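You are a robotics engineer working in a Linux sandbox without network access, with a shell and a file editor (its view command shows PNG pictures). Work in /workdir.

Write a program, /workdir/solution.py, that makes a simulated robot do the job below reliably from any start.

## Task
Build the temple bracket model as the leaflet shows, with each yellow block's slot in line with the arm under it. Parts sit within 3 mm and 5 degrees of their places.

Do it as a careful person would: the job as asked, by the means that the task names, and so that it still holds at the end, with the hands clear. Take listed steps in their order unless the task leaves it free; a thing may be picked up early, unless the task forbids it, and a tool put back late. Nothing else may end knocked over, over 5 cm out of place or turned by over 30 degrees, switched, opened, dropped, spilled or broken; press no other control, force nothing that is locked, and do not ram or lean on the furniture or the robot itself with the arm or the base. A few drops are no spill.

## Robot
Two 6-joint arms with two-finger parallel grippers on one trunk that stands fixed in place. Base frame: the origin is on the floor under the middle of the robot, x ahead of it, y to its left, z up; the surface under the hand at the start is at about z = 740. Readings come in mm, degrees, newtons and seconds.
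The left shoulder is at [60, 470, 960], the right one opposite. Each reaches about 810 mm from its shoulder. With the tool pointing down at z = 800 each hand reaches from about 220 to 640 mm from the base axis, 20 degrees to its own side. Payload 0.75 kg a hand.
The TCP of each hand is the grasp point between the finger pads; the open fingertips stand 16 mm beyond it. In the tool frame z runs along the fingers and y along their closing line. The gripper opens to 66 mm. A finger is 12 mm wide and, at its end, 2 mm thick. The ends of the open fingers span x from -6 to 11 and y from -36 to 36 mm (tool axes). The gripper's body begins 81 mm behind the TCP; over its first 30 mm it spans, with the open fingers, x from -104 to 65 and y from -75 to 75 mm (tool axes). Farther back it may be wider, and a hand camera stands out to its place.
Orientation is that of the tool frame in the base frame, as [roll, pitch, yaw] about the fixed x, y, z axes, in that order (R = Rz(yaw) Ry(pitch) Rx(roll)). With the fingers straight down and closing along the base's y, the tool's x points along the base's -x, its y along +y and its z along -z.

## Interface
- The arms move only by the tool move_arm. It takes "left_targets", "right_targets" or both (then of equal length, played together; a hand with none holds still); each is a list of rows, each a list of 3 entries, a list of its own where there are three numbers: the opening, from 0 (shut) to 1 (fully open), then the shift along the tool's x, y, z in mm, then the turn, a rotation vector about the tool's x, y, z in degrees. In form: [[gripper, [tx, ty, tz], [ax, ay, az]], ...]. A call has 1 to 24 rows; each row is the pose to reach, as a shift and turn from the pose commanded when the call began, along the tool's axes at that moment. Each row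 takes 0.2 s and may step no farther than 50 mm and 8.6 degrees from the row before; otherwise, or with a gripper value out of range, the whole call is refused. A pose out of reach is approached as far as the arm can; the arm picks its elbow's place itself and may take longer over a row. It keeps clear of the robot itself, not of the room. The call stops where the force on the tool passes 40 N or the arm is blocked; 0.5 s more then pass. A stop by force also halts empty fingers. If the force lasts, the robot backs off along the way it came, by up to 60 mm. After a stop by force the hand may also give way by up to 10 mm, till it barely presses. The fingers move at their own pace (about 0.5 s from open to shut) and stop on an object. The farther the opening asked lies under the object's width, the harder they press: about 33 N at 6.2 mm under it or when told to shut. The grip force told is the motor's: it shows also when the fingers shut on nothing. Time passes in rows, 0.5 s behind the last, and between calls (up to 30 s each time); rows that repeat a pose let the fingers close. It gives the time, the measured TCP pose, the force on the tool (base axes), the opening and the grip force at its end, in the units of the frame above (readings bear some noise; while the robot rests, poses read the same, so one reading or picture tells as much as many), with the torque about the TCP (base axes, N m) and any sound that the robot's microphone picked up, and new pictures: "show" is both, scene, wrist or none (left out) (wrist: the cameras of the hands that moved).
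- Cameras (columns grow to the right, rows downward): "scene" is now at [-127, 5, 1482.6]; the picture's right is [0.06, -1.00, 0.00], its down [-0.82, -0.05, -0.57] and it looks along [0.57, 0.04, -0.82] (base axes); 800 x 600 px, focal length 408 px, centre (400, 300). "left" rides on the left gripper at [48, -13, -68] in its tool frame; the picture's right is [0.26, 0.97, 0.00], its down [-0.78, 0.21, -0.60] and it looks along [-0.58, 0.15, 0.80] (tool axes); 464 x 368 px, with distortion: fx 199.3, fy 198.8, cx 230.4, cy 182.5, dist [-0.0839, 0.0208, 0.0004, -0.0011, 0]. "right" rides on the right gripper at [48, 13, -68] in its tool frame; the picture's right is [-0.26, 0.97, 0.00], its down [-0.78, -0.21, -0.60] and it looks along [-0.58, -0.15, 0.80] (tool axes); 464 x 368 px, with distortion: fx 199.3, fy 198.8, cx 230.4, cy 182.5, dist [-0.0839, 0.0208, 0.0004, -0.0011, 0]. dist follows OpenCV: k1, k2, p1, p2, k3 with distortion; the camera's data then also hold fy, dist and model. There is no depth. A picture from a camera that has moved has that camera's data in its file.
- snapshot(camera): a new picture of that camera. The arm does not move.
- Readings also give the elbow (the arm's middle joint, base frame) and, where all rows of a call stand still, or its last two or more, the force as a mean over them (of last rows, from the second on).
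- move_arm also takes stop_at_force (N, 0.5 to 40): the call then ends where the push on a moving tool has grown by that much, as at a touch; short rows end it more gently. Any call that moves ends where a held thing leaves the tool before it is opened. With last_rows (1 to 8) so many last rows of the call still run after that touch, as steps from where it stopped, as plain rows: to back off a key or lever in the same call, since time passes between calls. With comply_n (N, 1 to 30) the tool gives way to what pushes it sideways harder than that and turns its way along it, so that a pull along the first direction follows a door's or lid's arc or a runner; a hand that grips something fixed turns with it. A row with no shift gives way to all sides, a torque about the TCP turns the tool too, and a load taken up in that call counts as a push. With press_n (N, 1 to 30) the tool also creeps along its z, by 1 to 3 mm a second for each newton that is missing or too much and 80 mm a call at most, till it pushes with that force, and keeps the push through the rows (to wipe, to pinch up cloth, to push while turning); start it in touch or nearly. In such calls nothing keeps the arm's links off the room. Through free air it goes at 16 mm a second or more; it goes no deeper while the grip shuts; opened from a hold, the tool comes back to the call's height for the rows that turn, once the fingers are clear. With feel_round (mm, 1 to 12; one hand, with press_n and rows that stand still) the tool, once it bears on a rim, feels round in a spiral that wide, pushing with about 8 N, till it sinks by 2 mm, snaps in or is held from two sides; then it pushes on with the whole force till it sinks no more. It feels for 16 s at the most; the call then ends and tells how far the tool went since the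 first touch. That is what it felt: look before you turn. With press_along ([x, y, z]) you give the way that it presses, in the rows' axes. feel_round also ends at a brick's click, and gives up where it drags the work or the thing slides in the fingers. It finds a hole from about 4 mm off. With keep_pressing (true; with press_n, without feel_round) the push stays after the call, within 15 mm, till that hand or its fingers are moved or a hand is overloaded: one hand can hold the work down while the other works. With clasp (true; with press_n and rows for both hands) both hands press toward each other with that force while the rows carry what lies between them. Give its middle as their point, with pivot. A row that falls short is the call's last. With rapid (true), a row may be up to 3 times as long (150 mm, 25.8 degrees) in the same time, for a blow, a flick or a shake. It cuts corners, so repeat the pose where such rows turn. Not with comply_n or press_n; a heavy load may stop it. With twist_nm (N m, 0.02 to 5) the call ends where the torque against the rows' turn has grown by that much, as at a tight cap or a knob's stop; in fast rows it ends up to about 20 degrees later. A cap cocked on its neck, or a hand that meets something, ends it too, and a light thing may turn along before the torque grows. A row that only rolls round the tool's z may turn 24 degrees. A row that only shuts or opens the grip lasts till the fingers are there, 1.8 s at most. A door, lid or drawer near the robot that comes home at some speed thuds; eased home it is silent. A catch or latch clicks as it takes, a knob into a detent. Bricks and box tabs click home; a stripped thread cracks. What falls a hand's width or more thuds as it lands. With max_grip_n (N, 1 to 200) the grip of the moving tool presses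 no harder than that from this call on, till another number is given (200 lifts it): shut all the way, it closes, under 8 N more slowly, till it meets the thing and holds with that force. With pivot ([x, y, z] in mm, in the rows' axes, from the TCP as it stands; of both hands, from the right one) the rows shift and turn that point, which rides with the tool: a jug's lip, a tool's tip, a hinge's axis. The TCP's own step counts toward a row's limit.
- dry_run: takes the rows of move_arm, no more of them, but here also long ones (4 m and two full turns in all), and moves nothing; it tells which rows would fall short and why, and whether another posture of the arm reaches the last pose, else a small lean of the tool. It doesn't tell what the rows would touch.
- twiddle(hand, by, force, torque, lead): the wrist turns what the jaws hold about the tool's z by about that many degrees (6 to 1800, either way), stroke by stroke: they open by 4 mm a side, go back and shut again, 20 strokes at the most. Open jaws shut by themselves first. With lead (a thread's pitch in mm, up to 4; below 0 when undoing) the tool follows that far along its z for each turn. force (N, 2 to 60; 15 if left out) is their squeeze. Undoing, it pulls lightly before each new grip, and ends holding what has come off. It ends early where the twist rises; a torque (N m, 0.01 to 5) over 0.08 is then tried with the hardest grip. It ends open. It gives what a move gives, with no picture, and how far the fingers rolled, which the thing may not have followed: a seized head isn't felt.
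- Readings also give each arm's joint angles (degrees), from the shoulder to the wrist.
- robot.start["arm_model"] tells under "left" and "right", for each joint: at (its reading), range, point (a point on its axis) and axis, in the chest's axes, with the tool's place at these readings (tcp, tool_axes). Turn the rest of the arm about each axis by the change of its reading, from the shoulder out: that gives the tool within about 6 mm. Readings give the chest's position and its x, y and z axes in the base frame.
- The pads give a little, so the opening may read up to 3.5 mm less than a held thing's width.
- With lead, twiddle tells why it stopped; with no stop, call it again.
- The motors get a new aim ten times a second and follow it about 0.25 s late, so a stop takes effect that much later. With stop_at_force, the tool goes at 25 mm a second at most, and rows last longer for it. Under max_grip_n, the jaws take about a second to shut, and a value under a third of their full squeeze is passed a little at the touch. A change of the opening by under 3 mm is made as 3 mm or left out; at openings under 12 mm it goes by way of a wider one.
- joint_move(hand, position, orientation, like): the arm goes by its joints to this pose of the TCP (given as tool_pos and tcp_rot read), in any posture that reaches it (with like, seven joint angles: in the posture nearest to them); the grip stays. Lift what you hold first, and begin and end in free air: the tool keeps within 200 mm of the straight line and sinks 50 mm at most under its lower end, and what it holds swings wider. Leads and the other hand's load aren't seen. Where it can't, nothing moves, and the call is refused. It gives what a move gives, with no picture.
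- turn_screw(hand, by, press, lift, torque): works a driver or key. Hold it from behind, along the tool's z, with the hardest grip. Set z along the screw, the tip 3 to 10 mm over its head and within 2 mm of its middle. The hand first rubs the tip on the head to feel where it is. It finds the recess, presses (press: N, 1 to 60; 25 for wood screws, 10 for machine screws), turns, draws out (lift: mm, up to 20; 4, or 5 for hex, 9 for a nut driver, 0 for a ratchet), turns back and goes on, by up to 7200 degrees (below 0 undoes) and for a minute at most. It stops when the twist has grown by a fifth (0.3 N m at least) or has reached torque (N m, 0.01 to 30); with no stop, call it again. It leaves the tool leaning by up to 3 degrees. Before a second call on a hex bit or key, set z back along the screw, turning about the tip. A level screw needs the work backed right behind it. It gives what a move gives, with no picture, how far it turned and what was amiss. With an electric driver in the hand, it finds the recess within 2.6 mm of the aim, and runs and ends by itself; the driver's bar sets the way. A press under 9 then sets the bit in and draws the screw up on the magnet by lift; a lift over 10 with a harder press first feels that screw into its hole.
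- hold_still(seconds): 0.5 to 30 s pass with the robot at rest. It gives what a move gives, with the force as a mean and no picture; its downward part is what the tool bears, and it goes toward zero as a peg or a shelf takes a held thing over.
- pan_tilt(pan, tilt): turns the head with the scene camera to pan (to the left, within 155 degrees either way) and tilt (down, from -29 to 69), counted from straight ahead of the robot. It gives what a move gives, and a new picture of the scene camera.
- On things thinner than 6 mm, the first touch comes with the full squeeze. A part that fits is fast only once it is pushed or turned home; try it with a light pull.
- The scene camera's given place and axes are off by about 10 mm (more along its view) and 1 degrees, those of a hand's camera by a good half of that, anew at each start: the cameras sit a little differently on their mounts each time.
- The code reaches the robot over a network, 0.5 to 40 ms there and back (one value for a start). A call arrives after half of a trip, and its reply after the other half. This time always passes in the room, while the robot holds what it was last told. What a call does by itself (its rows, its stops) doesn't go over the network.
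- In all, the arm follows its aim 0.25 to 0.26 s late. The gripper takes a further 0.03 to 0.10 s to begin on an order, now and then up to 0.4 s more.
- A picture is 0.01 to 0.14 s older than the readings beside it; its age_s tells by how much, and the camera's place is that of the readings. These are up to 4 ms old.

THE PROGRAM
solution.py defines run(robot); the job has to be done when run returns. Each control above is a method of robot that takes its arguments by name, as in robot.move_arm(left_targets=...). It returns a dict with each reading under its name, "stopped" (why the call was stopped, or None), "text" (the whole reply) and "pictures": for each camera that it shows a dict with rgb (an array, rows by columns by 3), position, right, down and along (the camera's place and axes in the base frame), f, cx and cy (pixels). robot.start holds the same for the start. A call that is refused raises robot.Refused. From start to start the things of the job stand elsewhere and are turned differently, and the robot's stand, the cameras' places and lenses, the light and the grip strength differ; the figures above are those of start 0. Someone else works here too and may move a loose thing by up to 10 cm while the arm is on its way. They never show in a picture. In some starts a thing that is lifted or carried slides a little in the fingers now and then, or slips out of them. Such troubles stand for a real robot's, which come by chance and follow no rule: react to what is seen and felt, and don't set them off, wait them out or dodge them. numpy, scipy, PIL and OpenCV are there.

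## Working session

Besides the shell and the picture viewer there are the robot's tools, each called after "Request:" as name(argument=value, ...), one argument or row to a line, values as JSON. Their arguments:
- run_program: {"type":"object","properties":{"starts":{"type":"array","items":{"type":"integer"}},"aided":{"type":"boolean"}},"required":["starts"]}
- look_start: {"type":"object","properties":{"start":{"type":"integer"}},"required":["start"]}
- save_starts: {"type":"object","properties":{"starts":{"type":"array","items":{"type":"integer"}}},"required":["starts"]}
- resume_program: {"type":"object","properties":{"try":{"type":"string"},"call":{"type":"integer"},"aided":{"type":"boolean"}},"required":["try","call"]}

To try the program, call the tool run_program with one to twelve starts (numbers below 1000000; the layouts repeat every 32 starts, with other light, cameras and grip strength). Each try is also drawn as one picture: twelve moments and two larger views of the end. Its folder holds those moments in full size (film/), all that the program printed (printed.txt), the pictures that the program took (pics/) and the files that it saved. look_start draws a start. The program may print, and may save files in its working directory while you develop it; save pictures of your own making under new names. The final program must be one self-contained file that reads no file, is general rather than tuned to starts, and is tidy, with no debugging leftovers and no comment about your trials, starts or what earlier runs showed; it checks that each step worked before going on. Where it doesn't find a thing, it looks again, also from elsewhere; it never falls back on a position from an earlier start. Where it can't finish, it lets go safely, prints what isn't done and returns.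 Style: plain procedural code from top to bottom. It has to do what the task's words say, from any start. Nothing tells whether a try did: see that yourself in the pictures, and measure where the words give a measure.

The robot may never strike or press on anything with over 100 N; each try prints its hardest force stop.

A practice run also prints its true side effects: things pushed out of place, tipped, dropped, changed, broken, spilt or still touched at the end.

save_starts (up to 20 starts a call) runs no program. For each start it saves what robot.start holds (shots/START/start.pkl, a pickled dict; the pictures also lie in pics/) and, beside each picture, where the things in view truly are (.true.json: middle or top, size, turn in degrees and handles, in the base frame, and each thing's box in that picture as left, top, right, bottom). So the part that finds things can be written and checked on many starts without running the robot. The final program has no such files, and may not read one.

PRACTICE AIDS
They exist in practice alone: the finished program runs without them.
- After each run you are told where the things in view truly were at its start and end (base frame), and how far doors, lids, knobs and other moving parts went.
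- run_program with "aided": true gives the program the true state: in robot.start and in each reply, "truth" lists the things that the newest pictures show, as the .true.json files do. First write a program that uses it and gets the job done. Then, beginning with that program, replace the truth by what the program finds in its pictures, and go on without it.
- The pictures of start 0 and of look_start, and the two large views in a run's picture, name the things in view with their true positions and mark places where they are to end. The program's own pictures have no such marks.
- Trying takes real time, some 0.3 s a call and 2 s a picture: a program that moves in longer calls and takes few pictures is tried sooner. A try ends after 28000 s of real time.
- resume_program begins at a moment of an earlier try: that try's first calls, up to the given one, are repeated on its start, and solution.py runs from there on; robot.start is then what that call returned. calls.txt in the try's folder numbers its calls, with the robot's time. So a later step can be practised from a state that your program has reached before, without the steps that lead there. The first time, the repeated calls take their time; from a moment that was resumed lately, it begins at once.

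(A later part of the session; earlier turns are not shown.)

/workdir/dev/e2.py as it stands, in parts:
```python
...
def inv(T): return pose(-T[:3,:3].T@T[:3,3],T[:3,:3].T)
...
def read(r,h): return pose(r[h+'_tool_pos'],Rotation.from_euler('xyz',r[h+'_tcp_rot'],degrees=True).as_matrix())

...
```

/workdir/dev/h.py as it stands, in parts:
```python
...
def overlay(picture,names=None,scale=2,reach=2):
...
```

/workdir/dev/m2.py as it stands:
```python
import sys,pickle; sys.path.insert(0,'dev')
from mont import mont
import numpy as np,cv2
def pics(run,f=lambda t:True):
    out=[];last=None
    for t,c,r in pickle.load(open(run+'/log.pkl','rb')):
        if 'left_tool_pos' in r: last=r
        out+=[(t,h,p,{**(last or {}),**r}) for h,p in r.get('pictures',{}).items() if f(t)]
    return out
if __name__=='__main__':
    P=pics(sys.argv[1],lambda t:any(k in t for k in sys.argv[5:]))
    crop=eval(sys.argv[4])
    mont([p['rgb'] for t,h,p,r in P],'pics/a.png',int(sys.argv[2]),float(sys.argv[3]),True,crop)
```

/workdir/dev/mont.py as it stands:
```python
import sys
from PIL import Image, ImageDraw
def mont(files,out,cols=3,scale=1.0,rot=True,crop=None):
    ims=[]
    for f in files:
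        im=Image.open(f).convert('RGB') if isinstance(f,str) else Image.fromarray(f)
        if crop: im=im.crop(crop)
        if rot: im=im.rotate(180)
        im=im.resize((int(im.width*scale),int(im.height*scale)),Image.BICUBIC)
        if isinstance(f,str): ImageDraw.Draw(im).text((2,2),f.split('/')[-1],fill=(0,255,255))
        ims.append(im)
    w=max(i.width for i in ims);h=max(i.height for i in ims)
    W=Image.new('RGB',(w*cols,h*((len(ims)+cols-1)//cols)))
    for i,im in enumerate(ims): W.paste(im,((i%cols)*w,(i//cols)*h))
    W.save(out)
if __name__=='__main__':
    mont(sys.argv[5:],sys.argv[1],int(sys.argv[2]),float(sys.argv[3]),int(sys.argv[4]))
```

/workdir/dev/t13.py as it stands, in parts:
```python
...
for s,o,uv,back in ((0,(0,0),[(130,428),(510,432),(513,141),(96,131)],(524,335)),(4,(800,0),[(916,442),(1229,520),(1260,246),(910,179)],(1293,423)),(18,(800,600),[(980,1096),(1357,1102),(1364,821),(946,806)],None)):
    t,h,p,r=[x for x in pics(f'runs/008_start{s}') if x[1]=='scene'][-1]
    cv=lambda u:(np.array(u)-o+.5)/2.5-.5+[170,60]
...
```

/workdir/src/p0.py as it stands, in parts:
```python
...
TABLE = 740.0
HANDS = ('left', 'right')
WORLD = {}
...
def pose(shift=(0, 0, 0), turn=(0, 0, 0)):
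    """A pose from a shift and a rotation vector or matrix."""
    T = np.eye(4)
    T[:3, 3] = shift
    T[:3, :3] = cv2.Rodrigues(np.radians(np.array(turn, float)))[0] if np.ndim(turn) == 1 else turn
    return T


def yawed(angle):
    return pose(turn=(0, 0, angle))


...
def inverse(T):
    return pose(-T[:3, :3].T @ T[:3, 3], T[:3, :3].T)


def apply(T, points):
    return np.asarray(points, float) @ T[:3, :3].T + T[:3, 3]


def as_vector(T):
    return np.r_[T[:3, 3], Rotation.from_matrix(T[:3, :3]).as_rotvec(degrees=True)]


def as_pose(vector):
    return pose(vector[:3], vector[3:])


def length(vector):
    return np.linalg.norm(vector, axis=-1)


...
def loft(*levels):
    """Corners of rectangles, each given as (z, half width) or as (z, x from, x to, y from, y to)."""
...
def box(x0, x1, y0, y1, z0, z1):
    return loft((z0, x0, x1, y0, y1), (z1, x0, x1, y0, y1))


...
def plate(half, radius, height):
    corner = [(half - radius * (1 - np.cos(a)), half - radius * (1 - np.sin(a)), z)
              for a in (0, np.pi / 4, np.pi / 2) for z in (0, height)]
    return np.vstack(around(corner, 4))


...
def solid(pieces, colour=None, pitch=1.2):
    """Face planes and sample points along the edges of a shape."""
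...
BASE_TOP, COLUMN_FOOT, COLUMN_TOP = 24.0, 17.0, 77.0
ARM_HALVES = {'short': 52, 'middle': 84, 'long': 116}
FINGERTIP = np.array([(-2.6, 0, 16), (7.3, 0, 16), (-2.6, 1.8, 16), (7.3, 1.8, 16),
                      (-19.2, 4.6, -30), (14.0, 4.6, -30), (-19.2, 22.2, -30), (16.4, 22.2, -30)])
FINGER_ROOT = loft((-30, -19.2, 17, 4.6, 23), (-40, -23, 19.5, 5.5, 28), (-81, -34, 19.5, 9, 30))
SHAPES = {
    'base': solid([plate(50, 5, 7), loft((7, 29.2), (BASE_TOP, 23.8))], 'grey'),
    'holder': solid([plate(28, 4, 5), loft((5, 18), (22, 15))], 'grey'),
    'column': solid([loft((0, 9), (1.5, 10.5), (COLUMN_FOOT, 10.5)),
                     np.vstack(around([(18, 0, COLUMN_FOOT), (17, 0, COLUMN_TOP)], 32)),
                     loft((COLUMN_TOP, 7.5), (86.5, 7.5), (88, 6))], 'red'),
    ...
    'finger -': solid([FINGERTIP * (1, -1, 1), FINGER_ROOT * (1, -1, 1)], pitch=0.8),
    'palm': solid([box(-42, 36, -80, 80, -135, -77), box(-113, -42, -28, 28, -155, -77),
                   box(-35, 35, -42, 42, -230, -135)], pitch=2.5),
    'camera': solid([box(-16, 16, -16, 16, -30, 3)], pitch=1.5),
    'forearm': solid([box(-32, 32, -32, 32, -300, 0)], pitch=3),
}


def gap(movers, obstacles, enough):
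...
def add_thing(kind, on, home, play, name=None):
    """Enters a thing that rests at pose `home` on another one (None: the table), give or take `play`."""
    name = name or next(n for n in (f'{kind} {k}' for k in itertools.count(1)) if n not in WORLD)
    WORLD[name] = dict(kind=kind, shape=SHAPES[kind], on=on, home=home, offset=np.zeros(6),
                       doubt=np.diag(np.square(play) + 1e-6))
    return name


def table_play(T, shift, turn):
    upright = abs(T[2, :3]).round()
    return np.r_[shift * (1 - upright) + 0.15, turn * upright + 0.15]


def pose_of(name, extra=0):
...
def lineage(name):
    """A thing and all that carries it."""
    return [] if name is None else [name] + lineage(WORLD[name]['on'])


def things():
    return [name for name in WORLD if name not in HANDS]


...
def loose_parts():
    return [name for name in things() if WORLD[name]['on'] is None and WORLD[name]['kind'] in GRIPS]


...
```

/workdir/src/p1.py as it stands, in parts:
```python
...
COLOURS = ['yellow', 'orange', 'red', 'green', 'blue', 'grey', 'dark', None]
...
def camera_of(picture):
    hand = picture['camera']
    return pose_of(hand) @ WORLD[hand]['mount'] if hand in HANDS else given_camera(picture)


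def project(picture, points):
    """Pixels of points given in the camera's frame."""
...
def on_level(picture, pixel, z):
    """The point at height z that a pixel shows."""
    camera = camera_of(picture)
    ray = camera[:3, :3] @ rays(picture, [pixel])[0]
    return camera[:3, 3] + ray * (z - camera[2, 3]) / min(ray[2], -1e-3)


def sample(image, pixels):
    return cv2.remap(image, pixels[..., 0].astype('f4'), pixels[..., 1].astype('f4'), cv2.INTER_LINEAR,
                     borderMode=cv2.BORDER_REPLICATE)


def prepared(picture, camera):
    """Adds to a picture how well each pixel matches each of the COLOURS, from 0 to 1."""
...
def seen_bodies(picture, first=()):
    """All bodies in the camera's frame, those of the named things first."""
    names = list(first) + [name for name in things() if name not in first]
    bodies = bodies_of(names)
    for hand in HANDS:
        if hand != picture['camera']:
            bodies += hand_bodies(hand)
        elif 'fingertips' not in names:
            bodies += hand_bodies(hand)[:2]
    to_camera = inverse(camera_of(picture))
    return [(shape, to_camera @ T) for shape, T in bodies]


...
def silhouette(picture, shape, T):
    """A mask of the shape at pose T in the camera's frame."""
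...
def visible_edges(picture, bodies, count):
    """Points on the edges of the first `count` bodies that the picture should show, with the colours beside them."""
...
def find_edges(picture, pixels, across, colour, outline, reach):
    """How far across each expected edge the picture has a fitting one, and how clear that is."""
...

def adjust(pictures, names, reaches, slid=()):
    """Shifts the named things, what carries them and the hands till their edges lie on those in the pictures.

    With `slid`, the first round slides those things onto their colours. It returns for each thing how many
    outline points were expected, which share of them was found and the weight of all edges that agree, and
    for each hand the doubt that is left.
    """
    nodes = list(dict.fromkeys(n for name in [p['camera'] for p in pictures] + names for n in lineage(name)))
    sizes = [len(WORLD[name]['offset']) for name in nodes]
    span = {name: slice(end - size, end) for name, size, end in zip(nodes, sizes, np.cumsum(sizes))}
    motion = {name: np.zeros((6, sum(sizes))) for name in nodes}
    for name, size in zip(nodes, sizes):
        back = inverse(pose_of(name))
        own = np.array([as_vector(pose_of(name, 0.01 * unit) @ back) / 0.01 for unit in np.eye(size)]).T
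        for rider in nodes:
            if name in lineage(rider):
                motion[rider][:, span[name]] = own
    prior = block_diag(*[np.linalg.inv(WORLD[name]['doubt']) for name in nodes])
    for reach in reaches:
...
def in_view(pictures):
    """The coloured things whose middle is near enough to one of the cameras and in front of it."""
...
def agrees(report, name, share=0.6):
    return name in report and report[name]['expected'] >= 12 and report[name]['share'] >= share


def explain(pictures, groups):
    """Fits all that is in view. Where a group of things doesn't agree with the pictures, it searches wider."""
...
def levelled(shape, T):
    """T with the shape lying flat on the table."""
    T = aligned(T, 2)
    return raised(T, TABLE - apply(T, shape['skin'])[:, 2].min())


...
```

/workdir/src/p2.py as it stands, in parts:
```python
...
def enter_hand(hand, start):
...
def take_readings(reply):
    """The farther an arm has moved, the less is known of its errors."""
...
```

View /workdir/pics/a.png

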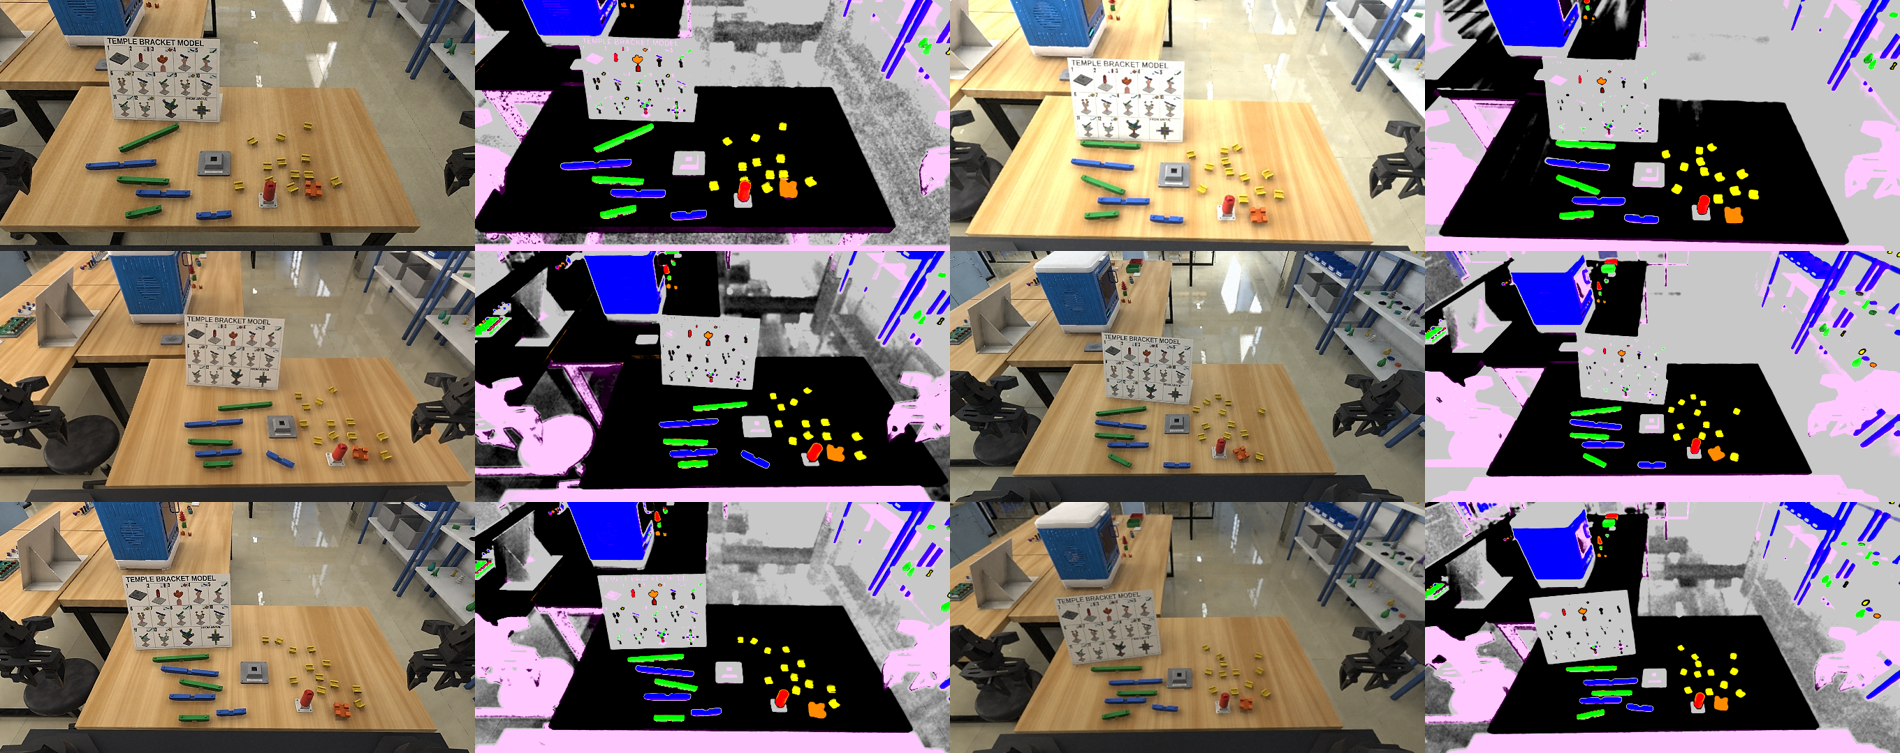

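```bash
cd /workdir && python3 - <<'E'
import re
s=open('src/p0.py').read()
s=s.replace("""    'palm': solid(""","""    'fingertips': solid([(FINGERTIP + (0, 33, 0)) * (1, side, 1) for side in (1, -1)], 'dark', 0.8),
    'palm': solid(""")
s=s.replace("""    'forearm': solid([box(-32, 32, -32, 32, -300, 0)], pitch=3),
}
""","""    'forearm': solid([box(-32, 32, -32, 32, -300, 0)], pitch=3),
}
SHAPES['fingertips']['rank'][SHAPES['fingertips']['points'][:, 2] < -24] = np.inf
""")
s=s.replace("WORLD[name]['kind'] in GRIPS]","WORLD[name]['kind'] in PARTS]")
s=s.replace("ARM_HALVES = {'short': 52, 'middle': 84, 'long': 116}\n","""ARM_HALVES = {'short': 52, 'middle': 84, 'long': 116}
PARTS = {'column': 1, 'capital': 1, 'block': 12,
         **{f'{size} {colour}': 1 for size in ARM_HALVES for colour in ('blue', 'green')}}
""")
open('src/p0.py','w').write(s)
E
cat > src/p3.py <<'E'


# ---------------------------------------------------------------- finding things

def find_patch(picture, depth, width, yaws, rim_behind):
    """The front edge's middle of the grey rectangle on the table that stands out best, and how well it does."""
    step, rim = 3, 9
    kernel = np.pad(np.ones((depth // step, width // step), 'f4'), ((rim, rim * rim_behind), (rim, rim)))
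    kernel = kernel / kernel.sum() - (1 - kernel) / (1 - kernel).sum()
    grid = np.stack(np.meshgrid(np.arange(-360, 360, step), np.arange(-700, 700, step), 0, indexing='ij'), -1)[:, :, 0]
    found = []
    for yaw in yaws:
        frame = pose((540, 0, TABLE + 3), (0, 0, yaw))
        pixels = project(picture, apply(inverse(camera_of(picture)) @ frame, grid))
        fit = cv2.matchTemplate(sample(picture['matches'][COLOURS.index('grey')], pixels), kernel, cv2.TM_CCORR)
        row, column = np.unravel_index(fit.argmax(), fit.shape)
        found.append((fit.max(), frame @ pose(grid[row + rim, column + rim] + (-1.5, width / 2 - 1.5, -3))))
    return max(found, key=lambda entry: entry[0])


def unexplained(picture, colour):
    """For each pixel: 1 where it has the colour and no known thing accounts for it, -1 where it speaks against one."""
    match = picture['matches'][COLOURS.index(colour)]
    covered, claimed = np.zeros((2,) + match.shape, 'u1')
    for shape, T in seen_bodies(picture):
        if shape is not SHAPES['table'] and apply(T, shape['middle'])[2] > -40:
            mask = silhouette(picture, shape, T)
            covered |= mask
            claimed |= mask * (shape['colour'] in (colour, None))
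    claimed = cv2.dilate(claimed, np.ones((7, 7)))
    return np.where(match > 0.5, 1.0 - claimed, covered - 1.0).astype('f4')


def blobs(picture, evidence, farthest=1500):
    """The places on the table where unexplained colour is seen, each with its area in square mm."""
    count, _, stats, middles = cv2.connectedComponentsWithStats((evidence > 0).astype('u1'))
    found = []
    for pixel, area in zip(middles[1:], stats[1:, cv2.CC_STAT_AREA]):
        if area >= 12:
            spot = on_level(picture, pixel, TABLE + 12)
            distance = apply(inverse(camera_of(picture)), spot)[2]
            area = area * (distance / picture['f']) ** 2
            if 190 < spot[0] < 830 and abs(spot[1]) < 620 and 0 < distance < farthest and area > 120:
                found.append((spot, area))
    return sorted(found, key=lambda entry: -entry[1])


def cover(picture, evidence, shape, T):
    """Slides a shape over the table to where it covers most of the evidence. Gives the share covered, too."""
    to_camera = inverse(camera_of(picture))
    for reach in (22, 8):
        middle = apply(to_camera @ T, shape['middle'])
        margin = int(np.clip(reach * picture['f'] / max(middle[2], 1), 2, 50))
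        mask = silhouette(picture, shape, to_camera @ T)
        x, y, w, h = cv2.boundingRect(mask)
        if not w:
            return 0, 0, T
        window = np.pad(evidence, margin)[y:y + h + 2 * margin, x:x + w + 2 * margin]
        fit = cv2.matchTemplate(window, mask[y:y + h, x:x + w].astype('f4'), cv2.TM_CCORR)
        shift = np.array(np.unravel_index(fit.argmax(), fit.shape))[::-1] - margin
        before = apply(T, shape['middle'])
        T = pose(on_level(picture, project(picture, middle) + shift, before[2]) - before) @ T
    return fit.max(), fit.max() / mask.sum(), T


def likely_poses(picture, evidence, kind, spot, rests):
    shape, poses = SHAPES[kind], []
    for rest in rests:
        for yaw in np.arange(0, 180 if rest[2, 2] > 0.5 or rest[2, 2] < -0.5 else 360, 15 if shape['radius'] < 50 else 6):
            T = levelled(shape, yawed(yaw) @ rest)
            middle = apply(T, shape['middle'])
            pixel = project(picture, apply(inverse(camera_of(picture)), spot))
            poses.append(cover(picture, evidence, shape, pose(on_level(picture, pixel, middle[2]) - middle) @ T) + (kind,))
    return poses


def missing_kinds(colour):
    known = [WORLD[name]['kind'] for name in things()]
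    return [kind for kind, count in PARTS.items() if SHAPES[kind]['colour'] == colour and known.count(kind) < count]


def add_loose(kind, T):
    return add_thing(kind, None, T, table_play(T, 3, 5))


def recognise(picture, poses):
    """Fits the edges of a part, starting from the likeliest poses, and keeps the best fit if it is a good one."""
    tried, fits = [], []
    for _, covered, T, kind in sorted(poses, key=lambda entry: -entry[0]):
        if covered < 0.3 or len(tried) == 8:
            break
        if all(kind != other or length(as_vector(inverse(T) @ U)[3:]) > 20 for other, U in tried):
            tried.append((kind, T))
            name = add_thing(kind, None, T, table_play(T, 8, 15))
            report = adjust([picture], [name], (5, 3, 3, 2), still=True)[0]
            if agrees(report, name, 0.72):
                fits.append((report[name]['support'] * report[name]['share'], kind, pose_of(name)))
            del WORLD[name]
    if fits:
        _, kind, T = max(fits, key=lambda entry: entry[0])
        return add_loose(kind, levelled(SHAPES[kind], T))


def discover(picture, colours, rests=(np.eye(4),)):
    """Enters the missing parts that the picture shows into the map."""
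    for colour in colours:
        passed = []
        while missing_kinds(colour):
            evidence = unexplained(picture, colour)
            spots = [spot for spot, _ in blobs(picture, evidence, 300 if picture['camera'] in HANDS else 1500)
                     if all(length(spot - other) > 3 for other in passed)]
            if not spots:
                break
            passed.append(spots[0])
            poses = [entry for kind in missing_kinds(colour)
                     for entry in likely_poses(picture, evidence, kind, spots[0], rests)]
            if picture['camera'] in HANDS:
                recognise(picture, poses)
            else:
                _, covered, T, kind = max(poses, key=lambda entry: entry[0])
                if covered > 0.4:
                    add_loose(kind, T)


def calibrate(picture):
    """Finds how a hand's camera truly sits, from where it shows the open fingertips."""
    hand = picture['camera']
    name = add_thing('fingertips', hand, np.eye(4), (5, 5, 5, 0.6, 0.6, 0.6), 'fingertips')
    report = adjust([picture], [name], (6, 12, 8, 5, 3, 2), [name], still=True)[0]
    offset = WORLD.pop(name)['offset']
    if agrees(report, name):
        WORLD[hand]['mount'] = inverse(as_pose(offset)) @ WORLD[hand]['mount']
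    return agrees(report, name)
E
python3 - <<'E'
s=open('/workdir/src/p1.py').read()
s=s.replace("def adjust(pictures, names, reaches, slid=()):","def adjust(pictures, names, reaches, slid=(), still=False):")
s=s.replace("""    nodes = list(dict.fromkeys(n for name in [p['camera'] for p in pictures] + names for n in lineage(name)))
""","""    nodes = names if still else list(dict.fromkeys(
        n for name in [picture['camera'] for picture in pictures] + names for n in lineage(name)))
""")
s=s.replace("motion = {name: np.zeros((6, sum(sizes))) for name in nodes}","motion = {name: np.zeros((6, sum(sizes))) for name in nodes + list(HANDS)}")
s=s.replace("""    With `slid`, the first round slides those things onto their colours. It returns for each thing how many
    outline points were expected, which share of them was found and the weight of all edges that agree, and
    for each hand the doubt that is left.""","""    With `slid`, the first round slides those things onto their colours; with `still`, only the named things
    move. It returns for each thing how many outline points were expected, which share of them was found and
    the weight of all edges that agree, and for each hand the doubt that is left.""")
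open('/workdir/src/p1.py','w').write(s)
E
cat > dev/u1.py <<'E'
from h import *
def setup(run):
    WORLD.clear()
    P=pics(run); s=int(run.split('start')[1])
    start=pickle.load(open('shots/%d/start.pkl'%s,'rb'))
    for h in HANDS: enter_hand(h,start)
    add_thing('table',None,pose((0,0,TABLE)),np.zeros(6),'table')
    return P,json.load(open('shots/%d/pics/000_scene.true.json'%s))['things']
def scene(P):
    t,h,p,r=P[0]; take_readings(r); p=prepared(p,h)
    a,L=find_patch(p,81,426,range(-40,41,2),0); b,B=find_patch(p,102,102,[0],1)
    add_thing('leaflet',None,L,np.zeros(6),'leaflet'); add_thing('base',None,B@pose((51,0,0)),np.zeros(6),'base')
    discover(p,('blue','green','orange','red'))
    return p,a,b
def compare(truth):
    out=[]
    for n in loose_parts():
        T=pose_of(n); c=apply(T,SHAPES[WORLD[n]['kind']]['middle'])
        k=WORLD[n]['kind']
        cand=[t for t in truth if k in t['name'] and (k!='block' or 'bearing' in t['name'])]
        t=min(cand,key=lambda t:length(c[:2]-t['centre'][:2]))
        d=c[:2]-t['centre'][:2]; per=90 if k in('capital','column') else 180
        if length(d)<30: out.append('%s(%.0f,%.0f,%.0f)'%(''.join(w[0] for w in k.split()),*d,(np.degrees(np.arctan2(T[1,0],T[0,0]))-t['yaw']+per/2)%per-per/2))
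        else: out.append(k[0]+'?')
    return ' '.join(out)
if __name__=='__main__':
  for run in sorted(x[:-8] for x in glob.glob('runs/008_*/log.pkl')):
    P,truth=setup(run); t0=time.time()
    p,a,b=scene(P)
    print(run[9:],'%.2f %.2f'%(a,b),as_vector(pose_of('leaflet'))[[0,1,5]],pose_of('base')[:2,3],'%.1fs'%(time.time()-t0),compare(truth),len(blobs(p,unexplained(p,'yellow'))))
E
python3 dev/u1.py
```

```text
start0 0.84 0.89 [743.66 287.57  -2.  ] [523.5  81.5] 1.2s lb(5,5,1) mb(5,3,1) sb(4,1,1) lg(6,2,1) mg(3,2,-3) sg(2,3,-3) c(3,2,-7) c(8,0,-18) 12
start1 0.89 0.89 [596.91 276.2   -4.  ] [454.5  30.5] 1.2s lb(-16,0,1) mb(-15,2,1) sb(-14,4,-4) lg(-18,-1,-3) mg(-18,-0,0) sg(-17,2,-4) c(-17,3,-2) c(-9,1,0) 12
start13 0.87 0.92 [690.89  29.04  -4.  ] [ 466.5 -170.5] 1.2s lb(-8,-0,2) mb(-6,-7,2) sb(-5,-2,2) lg(-7,-1,0) mg(-6,-6,3) sg(-4,-4,-3) c(-3,1,0) c(1,-3,-6) 12
start16 0.89 0.91 [569.76 340.85  10.  ] [460.5  36.5] 1.1s lb(-16,9,-2) mb(-11,6,0) sb(-9,8,-5) lg(-19,8,-1) mg(-10,6,0) sg(-13,5,0) c(-9,3,-2) c(-1,4,6) 13
start18 0.86 0.87 [639.73 234.16  -2.  ] [475.5  48.5] 1.2s lb(11,19,0) mb(9,19,0) sb(6,20,-3) mg(11,20,-2) sg(9,19,0) c(-2,26,0) c(2,22,42) 12
start19 0.89 0.88 [597.46 374.73   2.  ] [514.5  69.5] 1.2s lb(-10,-19,4) mb(-7,-13,3) sb(-6,-11,-4) lg(-10,-17,4) mg(-12,-11,0) sg(-8,-13,-2) c(0,-14,7) c(3,-12,30) 12
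start2 0.83 0.85 [629.05 243.76   2.  ] [490.5 -65.5] 1.1s lb(24,7,0) mb(18,8,0) sb(18,8,-5) lg(24,11,0) mg(20,8,0) sg(15,9,-1) c(13,2,-7) c(18,0,6) 12
start4 0.81 0.83 [685.48 369.   -20.  ] [538.5  90.5] 1.1s lb(22,14,0) mb(19,14,-2) sb(17,10,0) lg(18,14,-1) mg(16,13,-4) sg(16,11,-2) c(14,9,-2) c(19,9,30) 12
start7 0.87 0.88 [619.15 207.5   -8.  ] [478.5  51.5] 1.1s lb(8,21,2) mb(5,21,0) sb(9,18,1) lg(8,20,3) mg(5,19,-1) sg(6,19,-4) c(6,18,8) c(11,21,42) 12
start8 0.90 0.86 [696.03 127.13  -2.  ] [484.5 -62.5] 1.0s lb(11,5,-3) mb(15,8,-1) sb(12,9,3) lg(14,5,-2) mg(12,3,-4) sg(13,5,2) c(9,11,-4) c(15,10,12) 12
```

```bash
cd /workdir && cat > dev/u2.py <<'E'
from u1 import *
def replay(run,verbose=True):
    P,truth=setup(run)
    p,a,b=scene(P); ims=[]
    for n in loose_parts():
        if WORLD[n]['kind']=='column': WORLD[n]['home']=pose(pose_of(n)[:3,3]*(1,1,0)+(0,0,745))
    done=set(); out=[]
    for t,h,p,r in P[1:]:
        take_readings(r); p=prepared(p,h); t0=time.time()
        if h not in done:
            m=WORLD[h]['mount']; ok=calibrate(p); done.add(h)
            if verbose: print(' cal',h,ok,as_vector(m@inverse(WORLD[h]['mount'])))
        names=[n for n in in_view([p])]
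        rep=explain([p],[names]); t1=time.time()
        discover(p,('yellow','green','blue','orange'))
        if verbose: print(' ',t,h,'%.1f %.1f'%(t1-t0,time.time()-t1),WORLD[h]['error'],fmt(rep))
        ims.append(overlay(p)); out.append((t,p,dict(WORLD[h]),rep))
    print(run,compare(truth))
    return ims,out
if __name__=='__main__':
    ims,_=replay('runs/008_start'+sys.argv[1])
    mont([ims[i] for i in eval(sys.argv[2])],'pics/a.png',2,1)
E
python3 dev/u2.py 0 '(0,5,6,7)'
```

```text
 cal left True [0.4  8.69 0.82 0.13 0.4  0.26]
  over left 0.1 0.0 [-0.71 -0.52 -0.36  0.64  0.04  2.    3.96  9.31  0.56 -0.01  0.02 -0.05  0.01  0.01  0.05] base:77/0.61 long blue 1:117/0.99 middle blue 1:173/0.58 short blue 1:0/0.00 long green 1:111/1.00 middle green 1:137/0.92 short green 1:0/0.00
  over2 left 0.1 0.0 [-0.51  0.57 -1.06  1.14 -0.41  1.9  -2.68  7.32  0.47  0.17  0.03  1.52 -0.19  0.02 -0.04] base:79/0.54 long blue 1:166/0.97 middle blue 1:107/0.59 short blue 1:0/0.00 long green 1:102/1.00 middle green 1:165/0.86 short green 1:126/0.99
  fing left 0.1 0.0 [-0.61  0.58 -1.09  1.21 -0.39  1.74 -2.47  7.16  0.38  0.05  0.09  1.67 -0.22  0.12 -0.08] base:79/0.57 long blue 1:165/1.00 middle blue 1:120/0.66 short blue 1:0/0.00 long green 1:112/0.98 middle green 1:162/0.87 short green 1:125/1.00
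  fing left 0.1 0.0 [-0.7   0.57 -1.08  1.25 -0.39  1.63 -2.11  7.29  0.29 -0.04  0.19  1.78 -0.26  0.2  -0.1 ] base:79/0.62 long blue 1:165/1.00 middle blue 1:124/0.68 short blue 1:6/0.83 long green 1:113/0.96 middle green 1:148/0.84 short green 1:125/1.00
  fing left 0.1 0.0 [-0.73  0.55 -1.08  1.27 -0.38  1.61 -1.93  7.26  0.25 -0.08  0.24  1.83 -0.25  0.29 -0.09] base:35/0.60 long blue 1:165/1.00 middle blue 1:131/0.67 short blue 1:29/0.69 long green 1:115/0.98 middle green 1:147/0.82 short green 1:126/1.00
  base left 0.1 0.3 [ 0.54  1.18 -1.42  1.4  -0.43  2.74 -6.84 -0.77  1.51 -0.1   0.01  0.91 -0.18 -0.21 -0.04] base:216/0.51 long green 1:35/0.91 capital 1:0/0.00 column 1:0/0.00
 cal right True [ 8.14 -0.19 -5.53 -0.35 -0.53  0.29]
  over right 0.2 0.7 [ 0.43  0.06 -0.04 -1.22  0.19 -0.91  7.96  3.99  0.09 -0.02  0.01 -0.01  0.04 -0.01 -0.02] base:43/0.70 short blue 1:0/0.00 capital 1:94/0.87 column 1:59/0.88 block 1:75/0.80 block 2:54/0.87 block 3:33/0.97
  over2 right 0.1 0.1 [ 0.31  0.16  0.1  -1.97  0.02 -0.67  4.05  7.92  0.31 -0.1   0.14  0.45  0.24  0.35  0.07] base:82/0.48 short blue 1:0/0.00 capital 1:0/0.00 column 1:42/0.38 block 1:40/0.95 block 2:70/0.81 block 3:0/0.00 block 4:0/0.00 block 5:77/0.94 block 6:96/0.94 block 7:14/0.93 block 8:50/0.92 block 10:59/0.88
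  fing right 0.1 0.0 [ 0.23  0.16  0.1  -2.05  0.01 -0.69  3.27  8.7   0.28 -0.05  0.11  0.51  0.33  0.49  0.12] base:82/0.33 short blue 1:0/0.00 capital 1:0/0.00 column 1:50/0.60 block 1:32/0.97 block 2:70/0.83 block 3:0/0.00 block 4:0/0.00 block 5:77/0.94 block 6:84/0.94 block 7:12/0.92 block 8:38/0.84 block 10:59/0.92 block 11:72/0.79
  fing right 0.1 0.0 [ 0.2   0.16  0.1  -2.07 -0.   -0.71  3.01  8.88  0.29 -0.02  0.13  0.55  0.37  0.5   0.11] base:82/0.28 short blue 1:0/0.00 capital 1:0/0.00 column 1:57/0.61 block 1:0/0.00 block 2:63/0.81 block 3:0/0.00 block 4:0/0.00 block 5:76/0.92 block 6:90/0.96 block 7:12/0.83 block 8:33/0.85 block 10:59/0.90 block 11:72/0.78
  fing right 0.1 0.0 [ 0.16  0.17  0.1  -2.07  0.   -0.74  2.82  9.11  0.25  0.03  0.12  0.73  0.4   0.51  0.11] base:61/0.26 short blue 1:0/0.00 capital 1:0/0.00 column 1:67/0.66 block 1:0/0.00 block 2:60/0.80 block 3:0/0.00 block 4:0/0.00 block 5:76/0.92 block 6:91/0.96 block 7:12/1.00 block 8:16/0.94 block 10:59/0.97 block 11:77/0.88
runs/008_start0 lb(5,2,0) mb(4,1,-0) sb(4,-1,1) lg(4,4,-2) mg(5,2,-0) sg(5,2,-1) c(6,4,0) c(3,8,1) b(5,4,-0) b(5,4,-0) b? b(5,5,0) b(5,5,0) b(5,5,-0) b? b(4,4,-0) b(5,7,0) b(5,4,-1) b?
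```

View /workdir/pics/a.png

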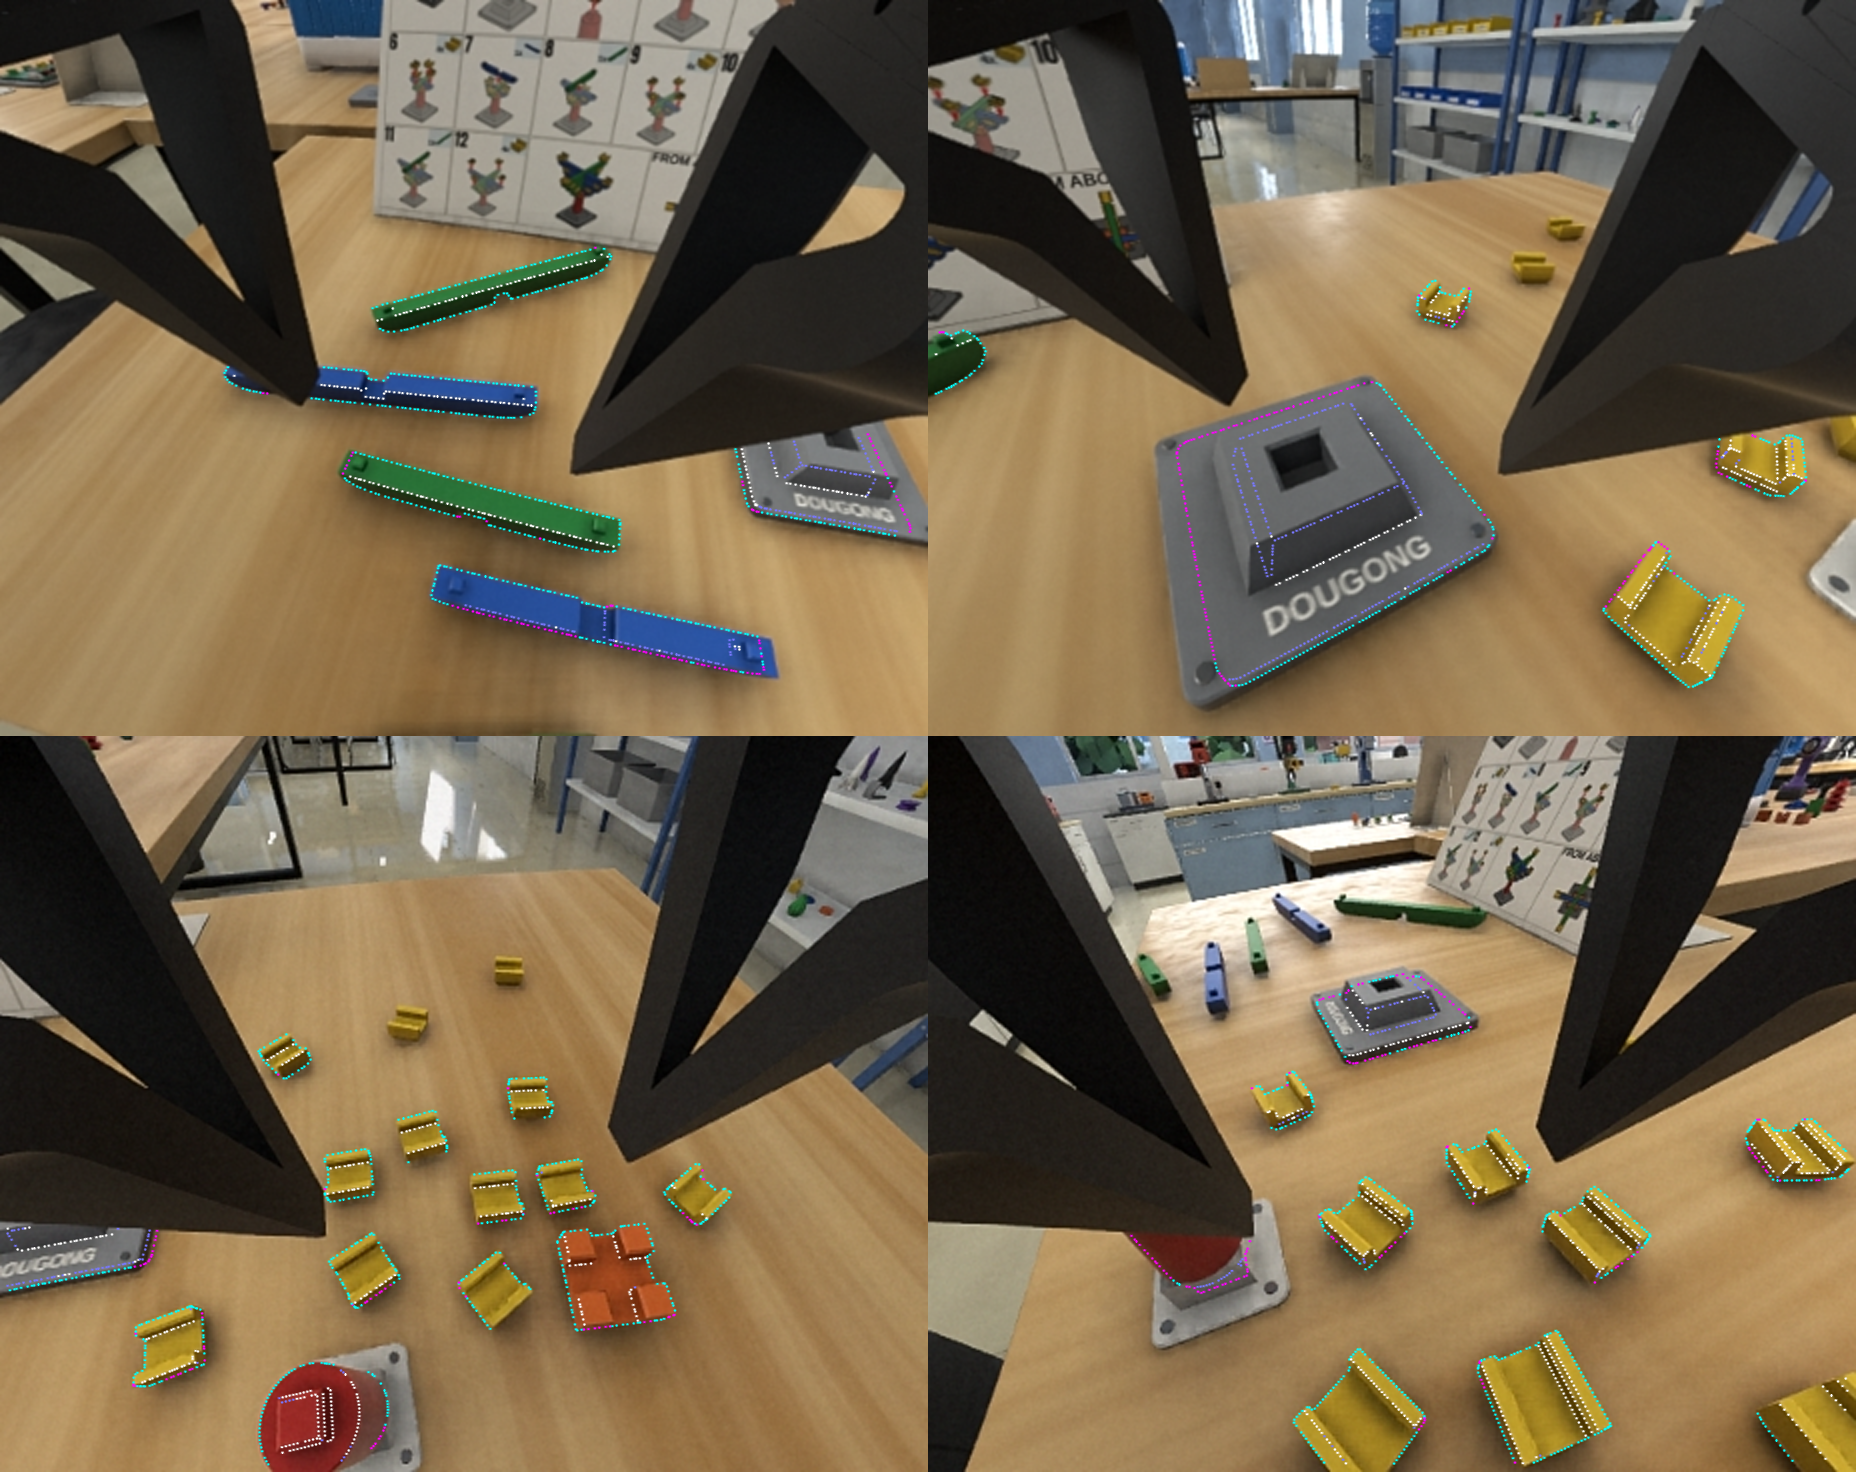

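```bash
cd /workdir && cat > dev/fitpar.py <<'E'
"""joint fit of shape parameters; views = list of (picture, saved WORLD)"""
from h import *
import copy
from scipy.spatial import cKDTree
def save_world(): return {n:{k:(v.copy() if isinstance(v,np.ndarray) else v) for k,v in t.items()} for n,t in WORLD.items()}
def load_world(W): WORLD.clear(); WORLD.update(W)
def fit_params(views,build,par,reaches,sig=3,free=None):
    free=free or list(par)
    for reach in reaches:
        S=build(par); D={}
        for k in free:
            S2=build({**par,k:par[k]+1e-3})
            for kind in S:
                a=S[kind]['points']; b=S2[kind]['points']
                d=(b[cKDTree(b).query(a)[1]]-a)/1e-3; d[length(d)>5]=0
                D.setdefault(kind,[]).append(d)
        SHAPES.update(S)
        H=np.eye(len(free))/sig**2; g=np.zeros(len(free)); res=[]
        for pictures,W in views:
            load_world(W)
            for n in things(): WORLD[n]['shape']=SHAPES[WORLD[n]['kind']]
            names=in_view(pictures)
            adjust(pictures,names,(reach,))
            nodes=list(dict.fromkeys(n for name in [p['camera'] for p in pictures]+names for n in lineage(name)))
            sizes=[len(WORLD[n]['offset']) for n in nodes]; N=sum(sizes)
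            span={n:slice(e-s,e) for n,s,e in zip(nodes,sizes,np.cumsum(sizes))}
            motion={n:np.zeros((6,N)) for n in nodes}
            for n,s in zip(nodes,sizes):
                back=inverse(pose_of(n)); own=np.array([as_vector(pose_of(n,0.01*u)@back)/0.01 for u in np.eye(s)]).T
                for r in nodes:
                    if n in lineage(r): motion[r][:,span[n]]=own
            prior=block_diag(*[np.linalg.inv(WORLD[n]['doubt']) for n in nodes])
            A=block_diag(prior,np.zeros((len(free),)*2)); b=np.r_[-prior@np.concatenate([WORLD[n]['offset'] for n in nodes]),np.zeros(len(free))]
            for p in pictures:
                pts,along,owner,colour,outline=visible_edges(p,seen_bodies(p,names),len(names))
                px=project(p,pts); tg=project(p,pts+.05*along)-px; ac=tg[:,::-1]*(-1,1)/length(tg)[:,None]
                off,w=find_edges(p,px,ac,colour,outline,reach); cam=camera_of(p)
                rate=np.stack([((project(p,pts+.02*a)-px)*ac).sum(1)/.02 for a in np.eye(3)],1)@cam[:3,:3].T
                wp=apply(cam,pts); r6=np.c_[rate,np.radians(np.cross(wp,rate))]
                sc=max(.4,reach/4); w=.2*w/sc**2/(1+(off/sc)**2)**1.5
                for i,n in enumerate(names):
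                    m=owner==i
                    if not m.any(): continue
                    kind=WORLD[n]['kind']; Jp=np.zeros((m.sum(),len(free)))
                    if kind in S:
                        T=pose_of(n); idx=cKDTree(S[kind]['points']).query(apply(inverse(T),wp[m]))[1]
                        Jp=np.stack([((d[idx]@T[:3,:3].T)*rate[m]).sum(1) for d in D[kind]],1); res+=list(off[m])
                    J=np.c_[r6[m]@(motion[n]-motion[p['camera']]),Jp]
                    A+=J.T@(J*w[m,None]); b+=J.T@(w[m]*off[m])
            K=A[N:,:N]@np.linalg.inv(A[:N,:N]); H+=A[N:,N:]-K@A[:N,N:]; g+=b[N:]-K@b[:N]
        d=np.linalg.solve(H,g)
        for k,x in zip(free,d): par[k]=round(par[k]+float(x),3)
        print(reach,len(res),np.median(np.abs(res)).round(2),{k:round(par[k],2) for k in free})
    print('sd',dict(zip(free,np.sqrt(np.diag(np.linalg.inv(H))).round(2).tolist())))
    SHAPES.update(build(par))
    return par
E
cat > dev/u3.py <<'E'
from u1 import *
from fitpar import *
def build(P):
    return {'base':solid([plate(P['w'],P['r'],P['h']),loft((P['h'],P['a']),(P['top'],P['b']))],'grey'),
            'holder':solid([plate(P['hw'],P['hr'],P['hh']),loft((P['hh'],P['ha']),(P['htop'],P['hb']))],'grey')}
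par=dict(w=55,r=5,h=7,a=32,top=26,b=26,hw=28,hr=4,hh=5,ha=19,htop=22,hb=15)
SHAPES.update(build(par))
views=[]
for run in sorted(x[:-8] for x in glob.glob('runs/008_*/log.pkl')):
    P,truth=setup(run); p,a,b=scene(P)
    WORLD['base']['doubt']=np.diag([3,3,.01,.01,.01,1.])**2
    for n in loose_parts():
        if WORLD[n]['kind']=='column':
            add_thing('holder',None,pose(pose_of(n)[:3,3]*(1,1,0)+(0,0,740)),[3,3,.1,.1,.1,2],'holder')
            WORLD[n].update(on='holder',home=pose((0,0,5)),doubt=np.diag([.3,.3,1,.2,.2,1])**2)
    done=set()
    for t,h,p,r in P[1:]:
        take_readings(r); p=prepared(p,h)
        if h not in done: calibrate(p); done.add(h)
        rep=explain([p],[in_view([p])]); discover(p,('yellow','green'))
        if t!='fing': views.append(([p],save_world()))
par=fit_params(views,build,par,(6,5,4,3,3,2,2))
ims=[]
for pictures,W in views[:5]+views[-5:]:
    load_world(W); ims.append(overlay(pictures[0]))
mont([ims[i] for i in (0,1,2,4)],'pics/a.png',2,1)
E
python3 dev/u3.py
```

```text
6 17910 0.54 {'w': 54.98, 'r': 4.94, 'h': 6.94, 'a': 32.3, 'top': 25.63, 'b': 26.32, 'hw': 27.66, 'hr': 4.16, 'hh': 4.44, 'ha': 18.48, 'htop': 20.92, 'hb': 15.7}
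5 18012 0.54 {'w': 55.02, 'r': 4.93, 'h': 6.88, 'a': 32.4, 'top': 25.49, 'b': 26.39, 'hw': 27.6, 'hr': 4.6, 'hh': 4.36, 'ha': 18.03, 'htop': 20.9, 'hb': 15.98}
4 17848 0.51 {'w': 55.03, 'r': 4.96, 'h': 6.89, 'a': 32.43, 'top': 25.5, 'b': 26.4, 'hw': 27.63, 'hr': 4.86, 'hh': 4.18, 'ha': 17.72, 'htop': 20.77, 'hb': 16.03}
3 17842 0.38 {'w': 55.05, 'r': 5.03, 'h': 6.93, 'a': 32.41, 'top': 25.57, 'b': 26.43, 'hw': 27.68, 'hr': 5.13, 'hh': 3.88, 'ha': 17.43, 'htop': 20.87, 'hb': 16.1}
3 17944 0.34 {'w': 54.98, 'r': 5.01, 'h': 7.12, 'a': 32.36, 'top': 25.7, 'b': 26.38, 'hw': 27.74, 'hr': 5.32, 'hh': 3.51, 'ha': 17.17, 'htop': 20.83, 'hb': 16.12}
2 17653 0.3 {'w': 54.86, 'r': 5.0, 'h': 7.51, 'a': 32.29, 'top': 26.05, 'b': 26.32, 'hw': 27.78, 'hr': 5.46, 'hh': 3.24, 'ha': 17.05, 'htop': 20.71, 'hb': 16.12}
2 17469 0.29 {'w': 54.74, 'r': 4.95, 'h': 7.85, 'a': 32.21, 'top': 26.33, 'b': 26.26, 'hw': 27.82, 'hr': 5.58, 'hh': 2.99, 'ha': 16.94, 'htop': 20.58, 'hb': 16.13}
sd {'w': 0.07, 'r': 0.21, 'h': 0.14, 'a': 0.05, 'top': 0.14, 'b': 0.04, 'hw': 0.06, 'hr': 0.26, 'hh': 0.18, 'ha': 0.11, 'htop': 0.32, 'hb': 0.11}
```

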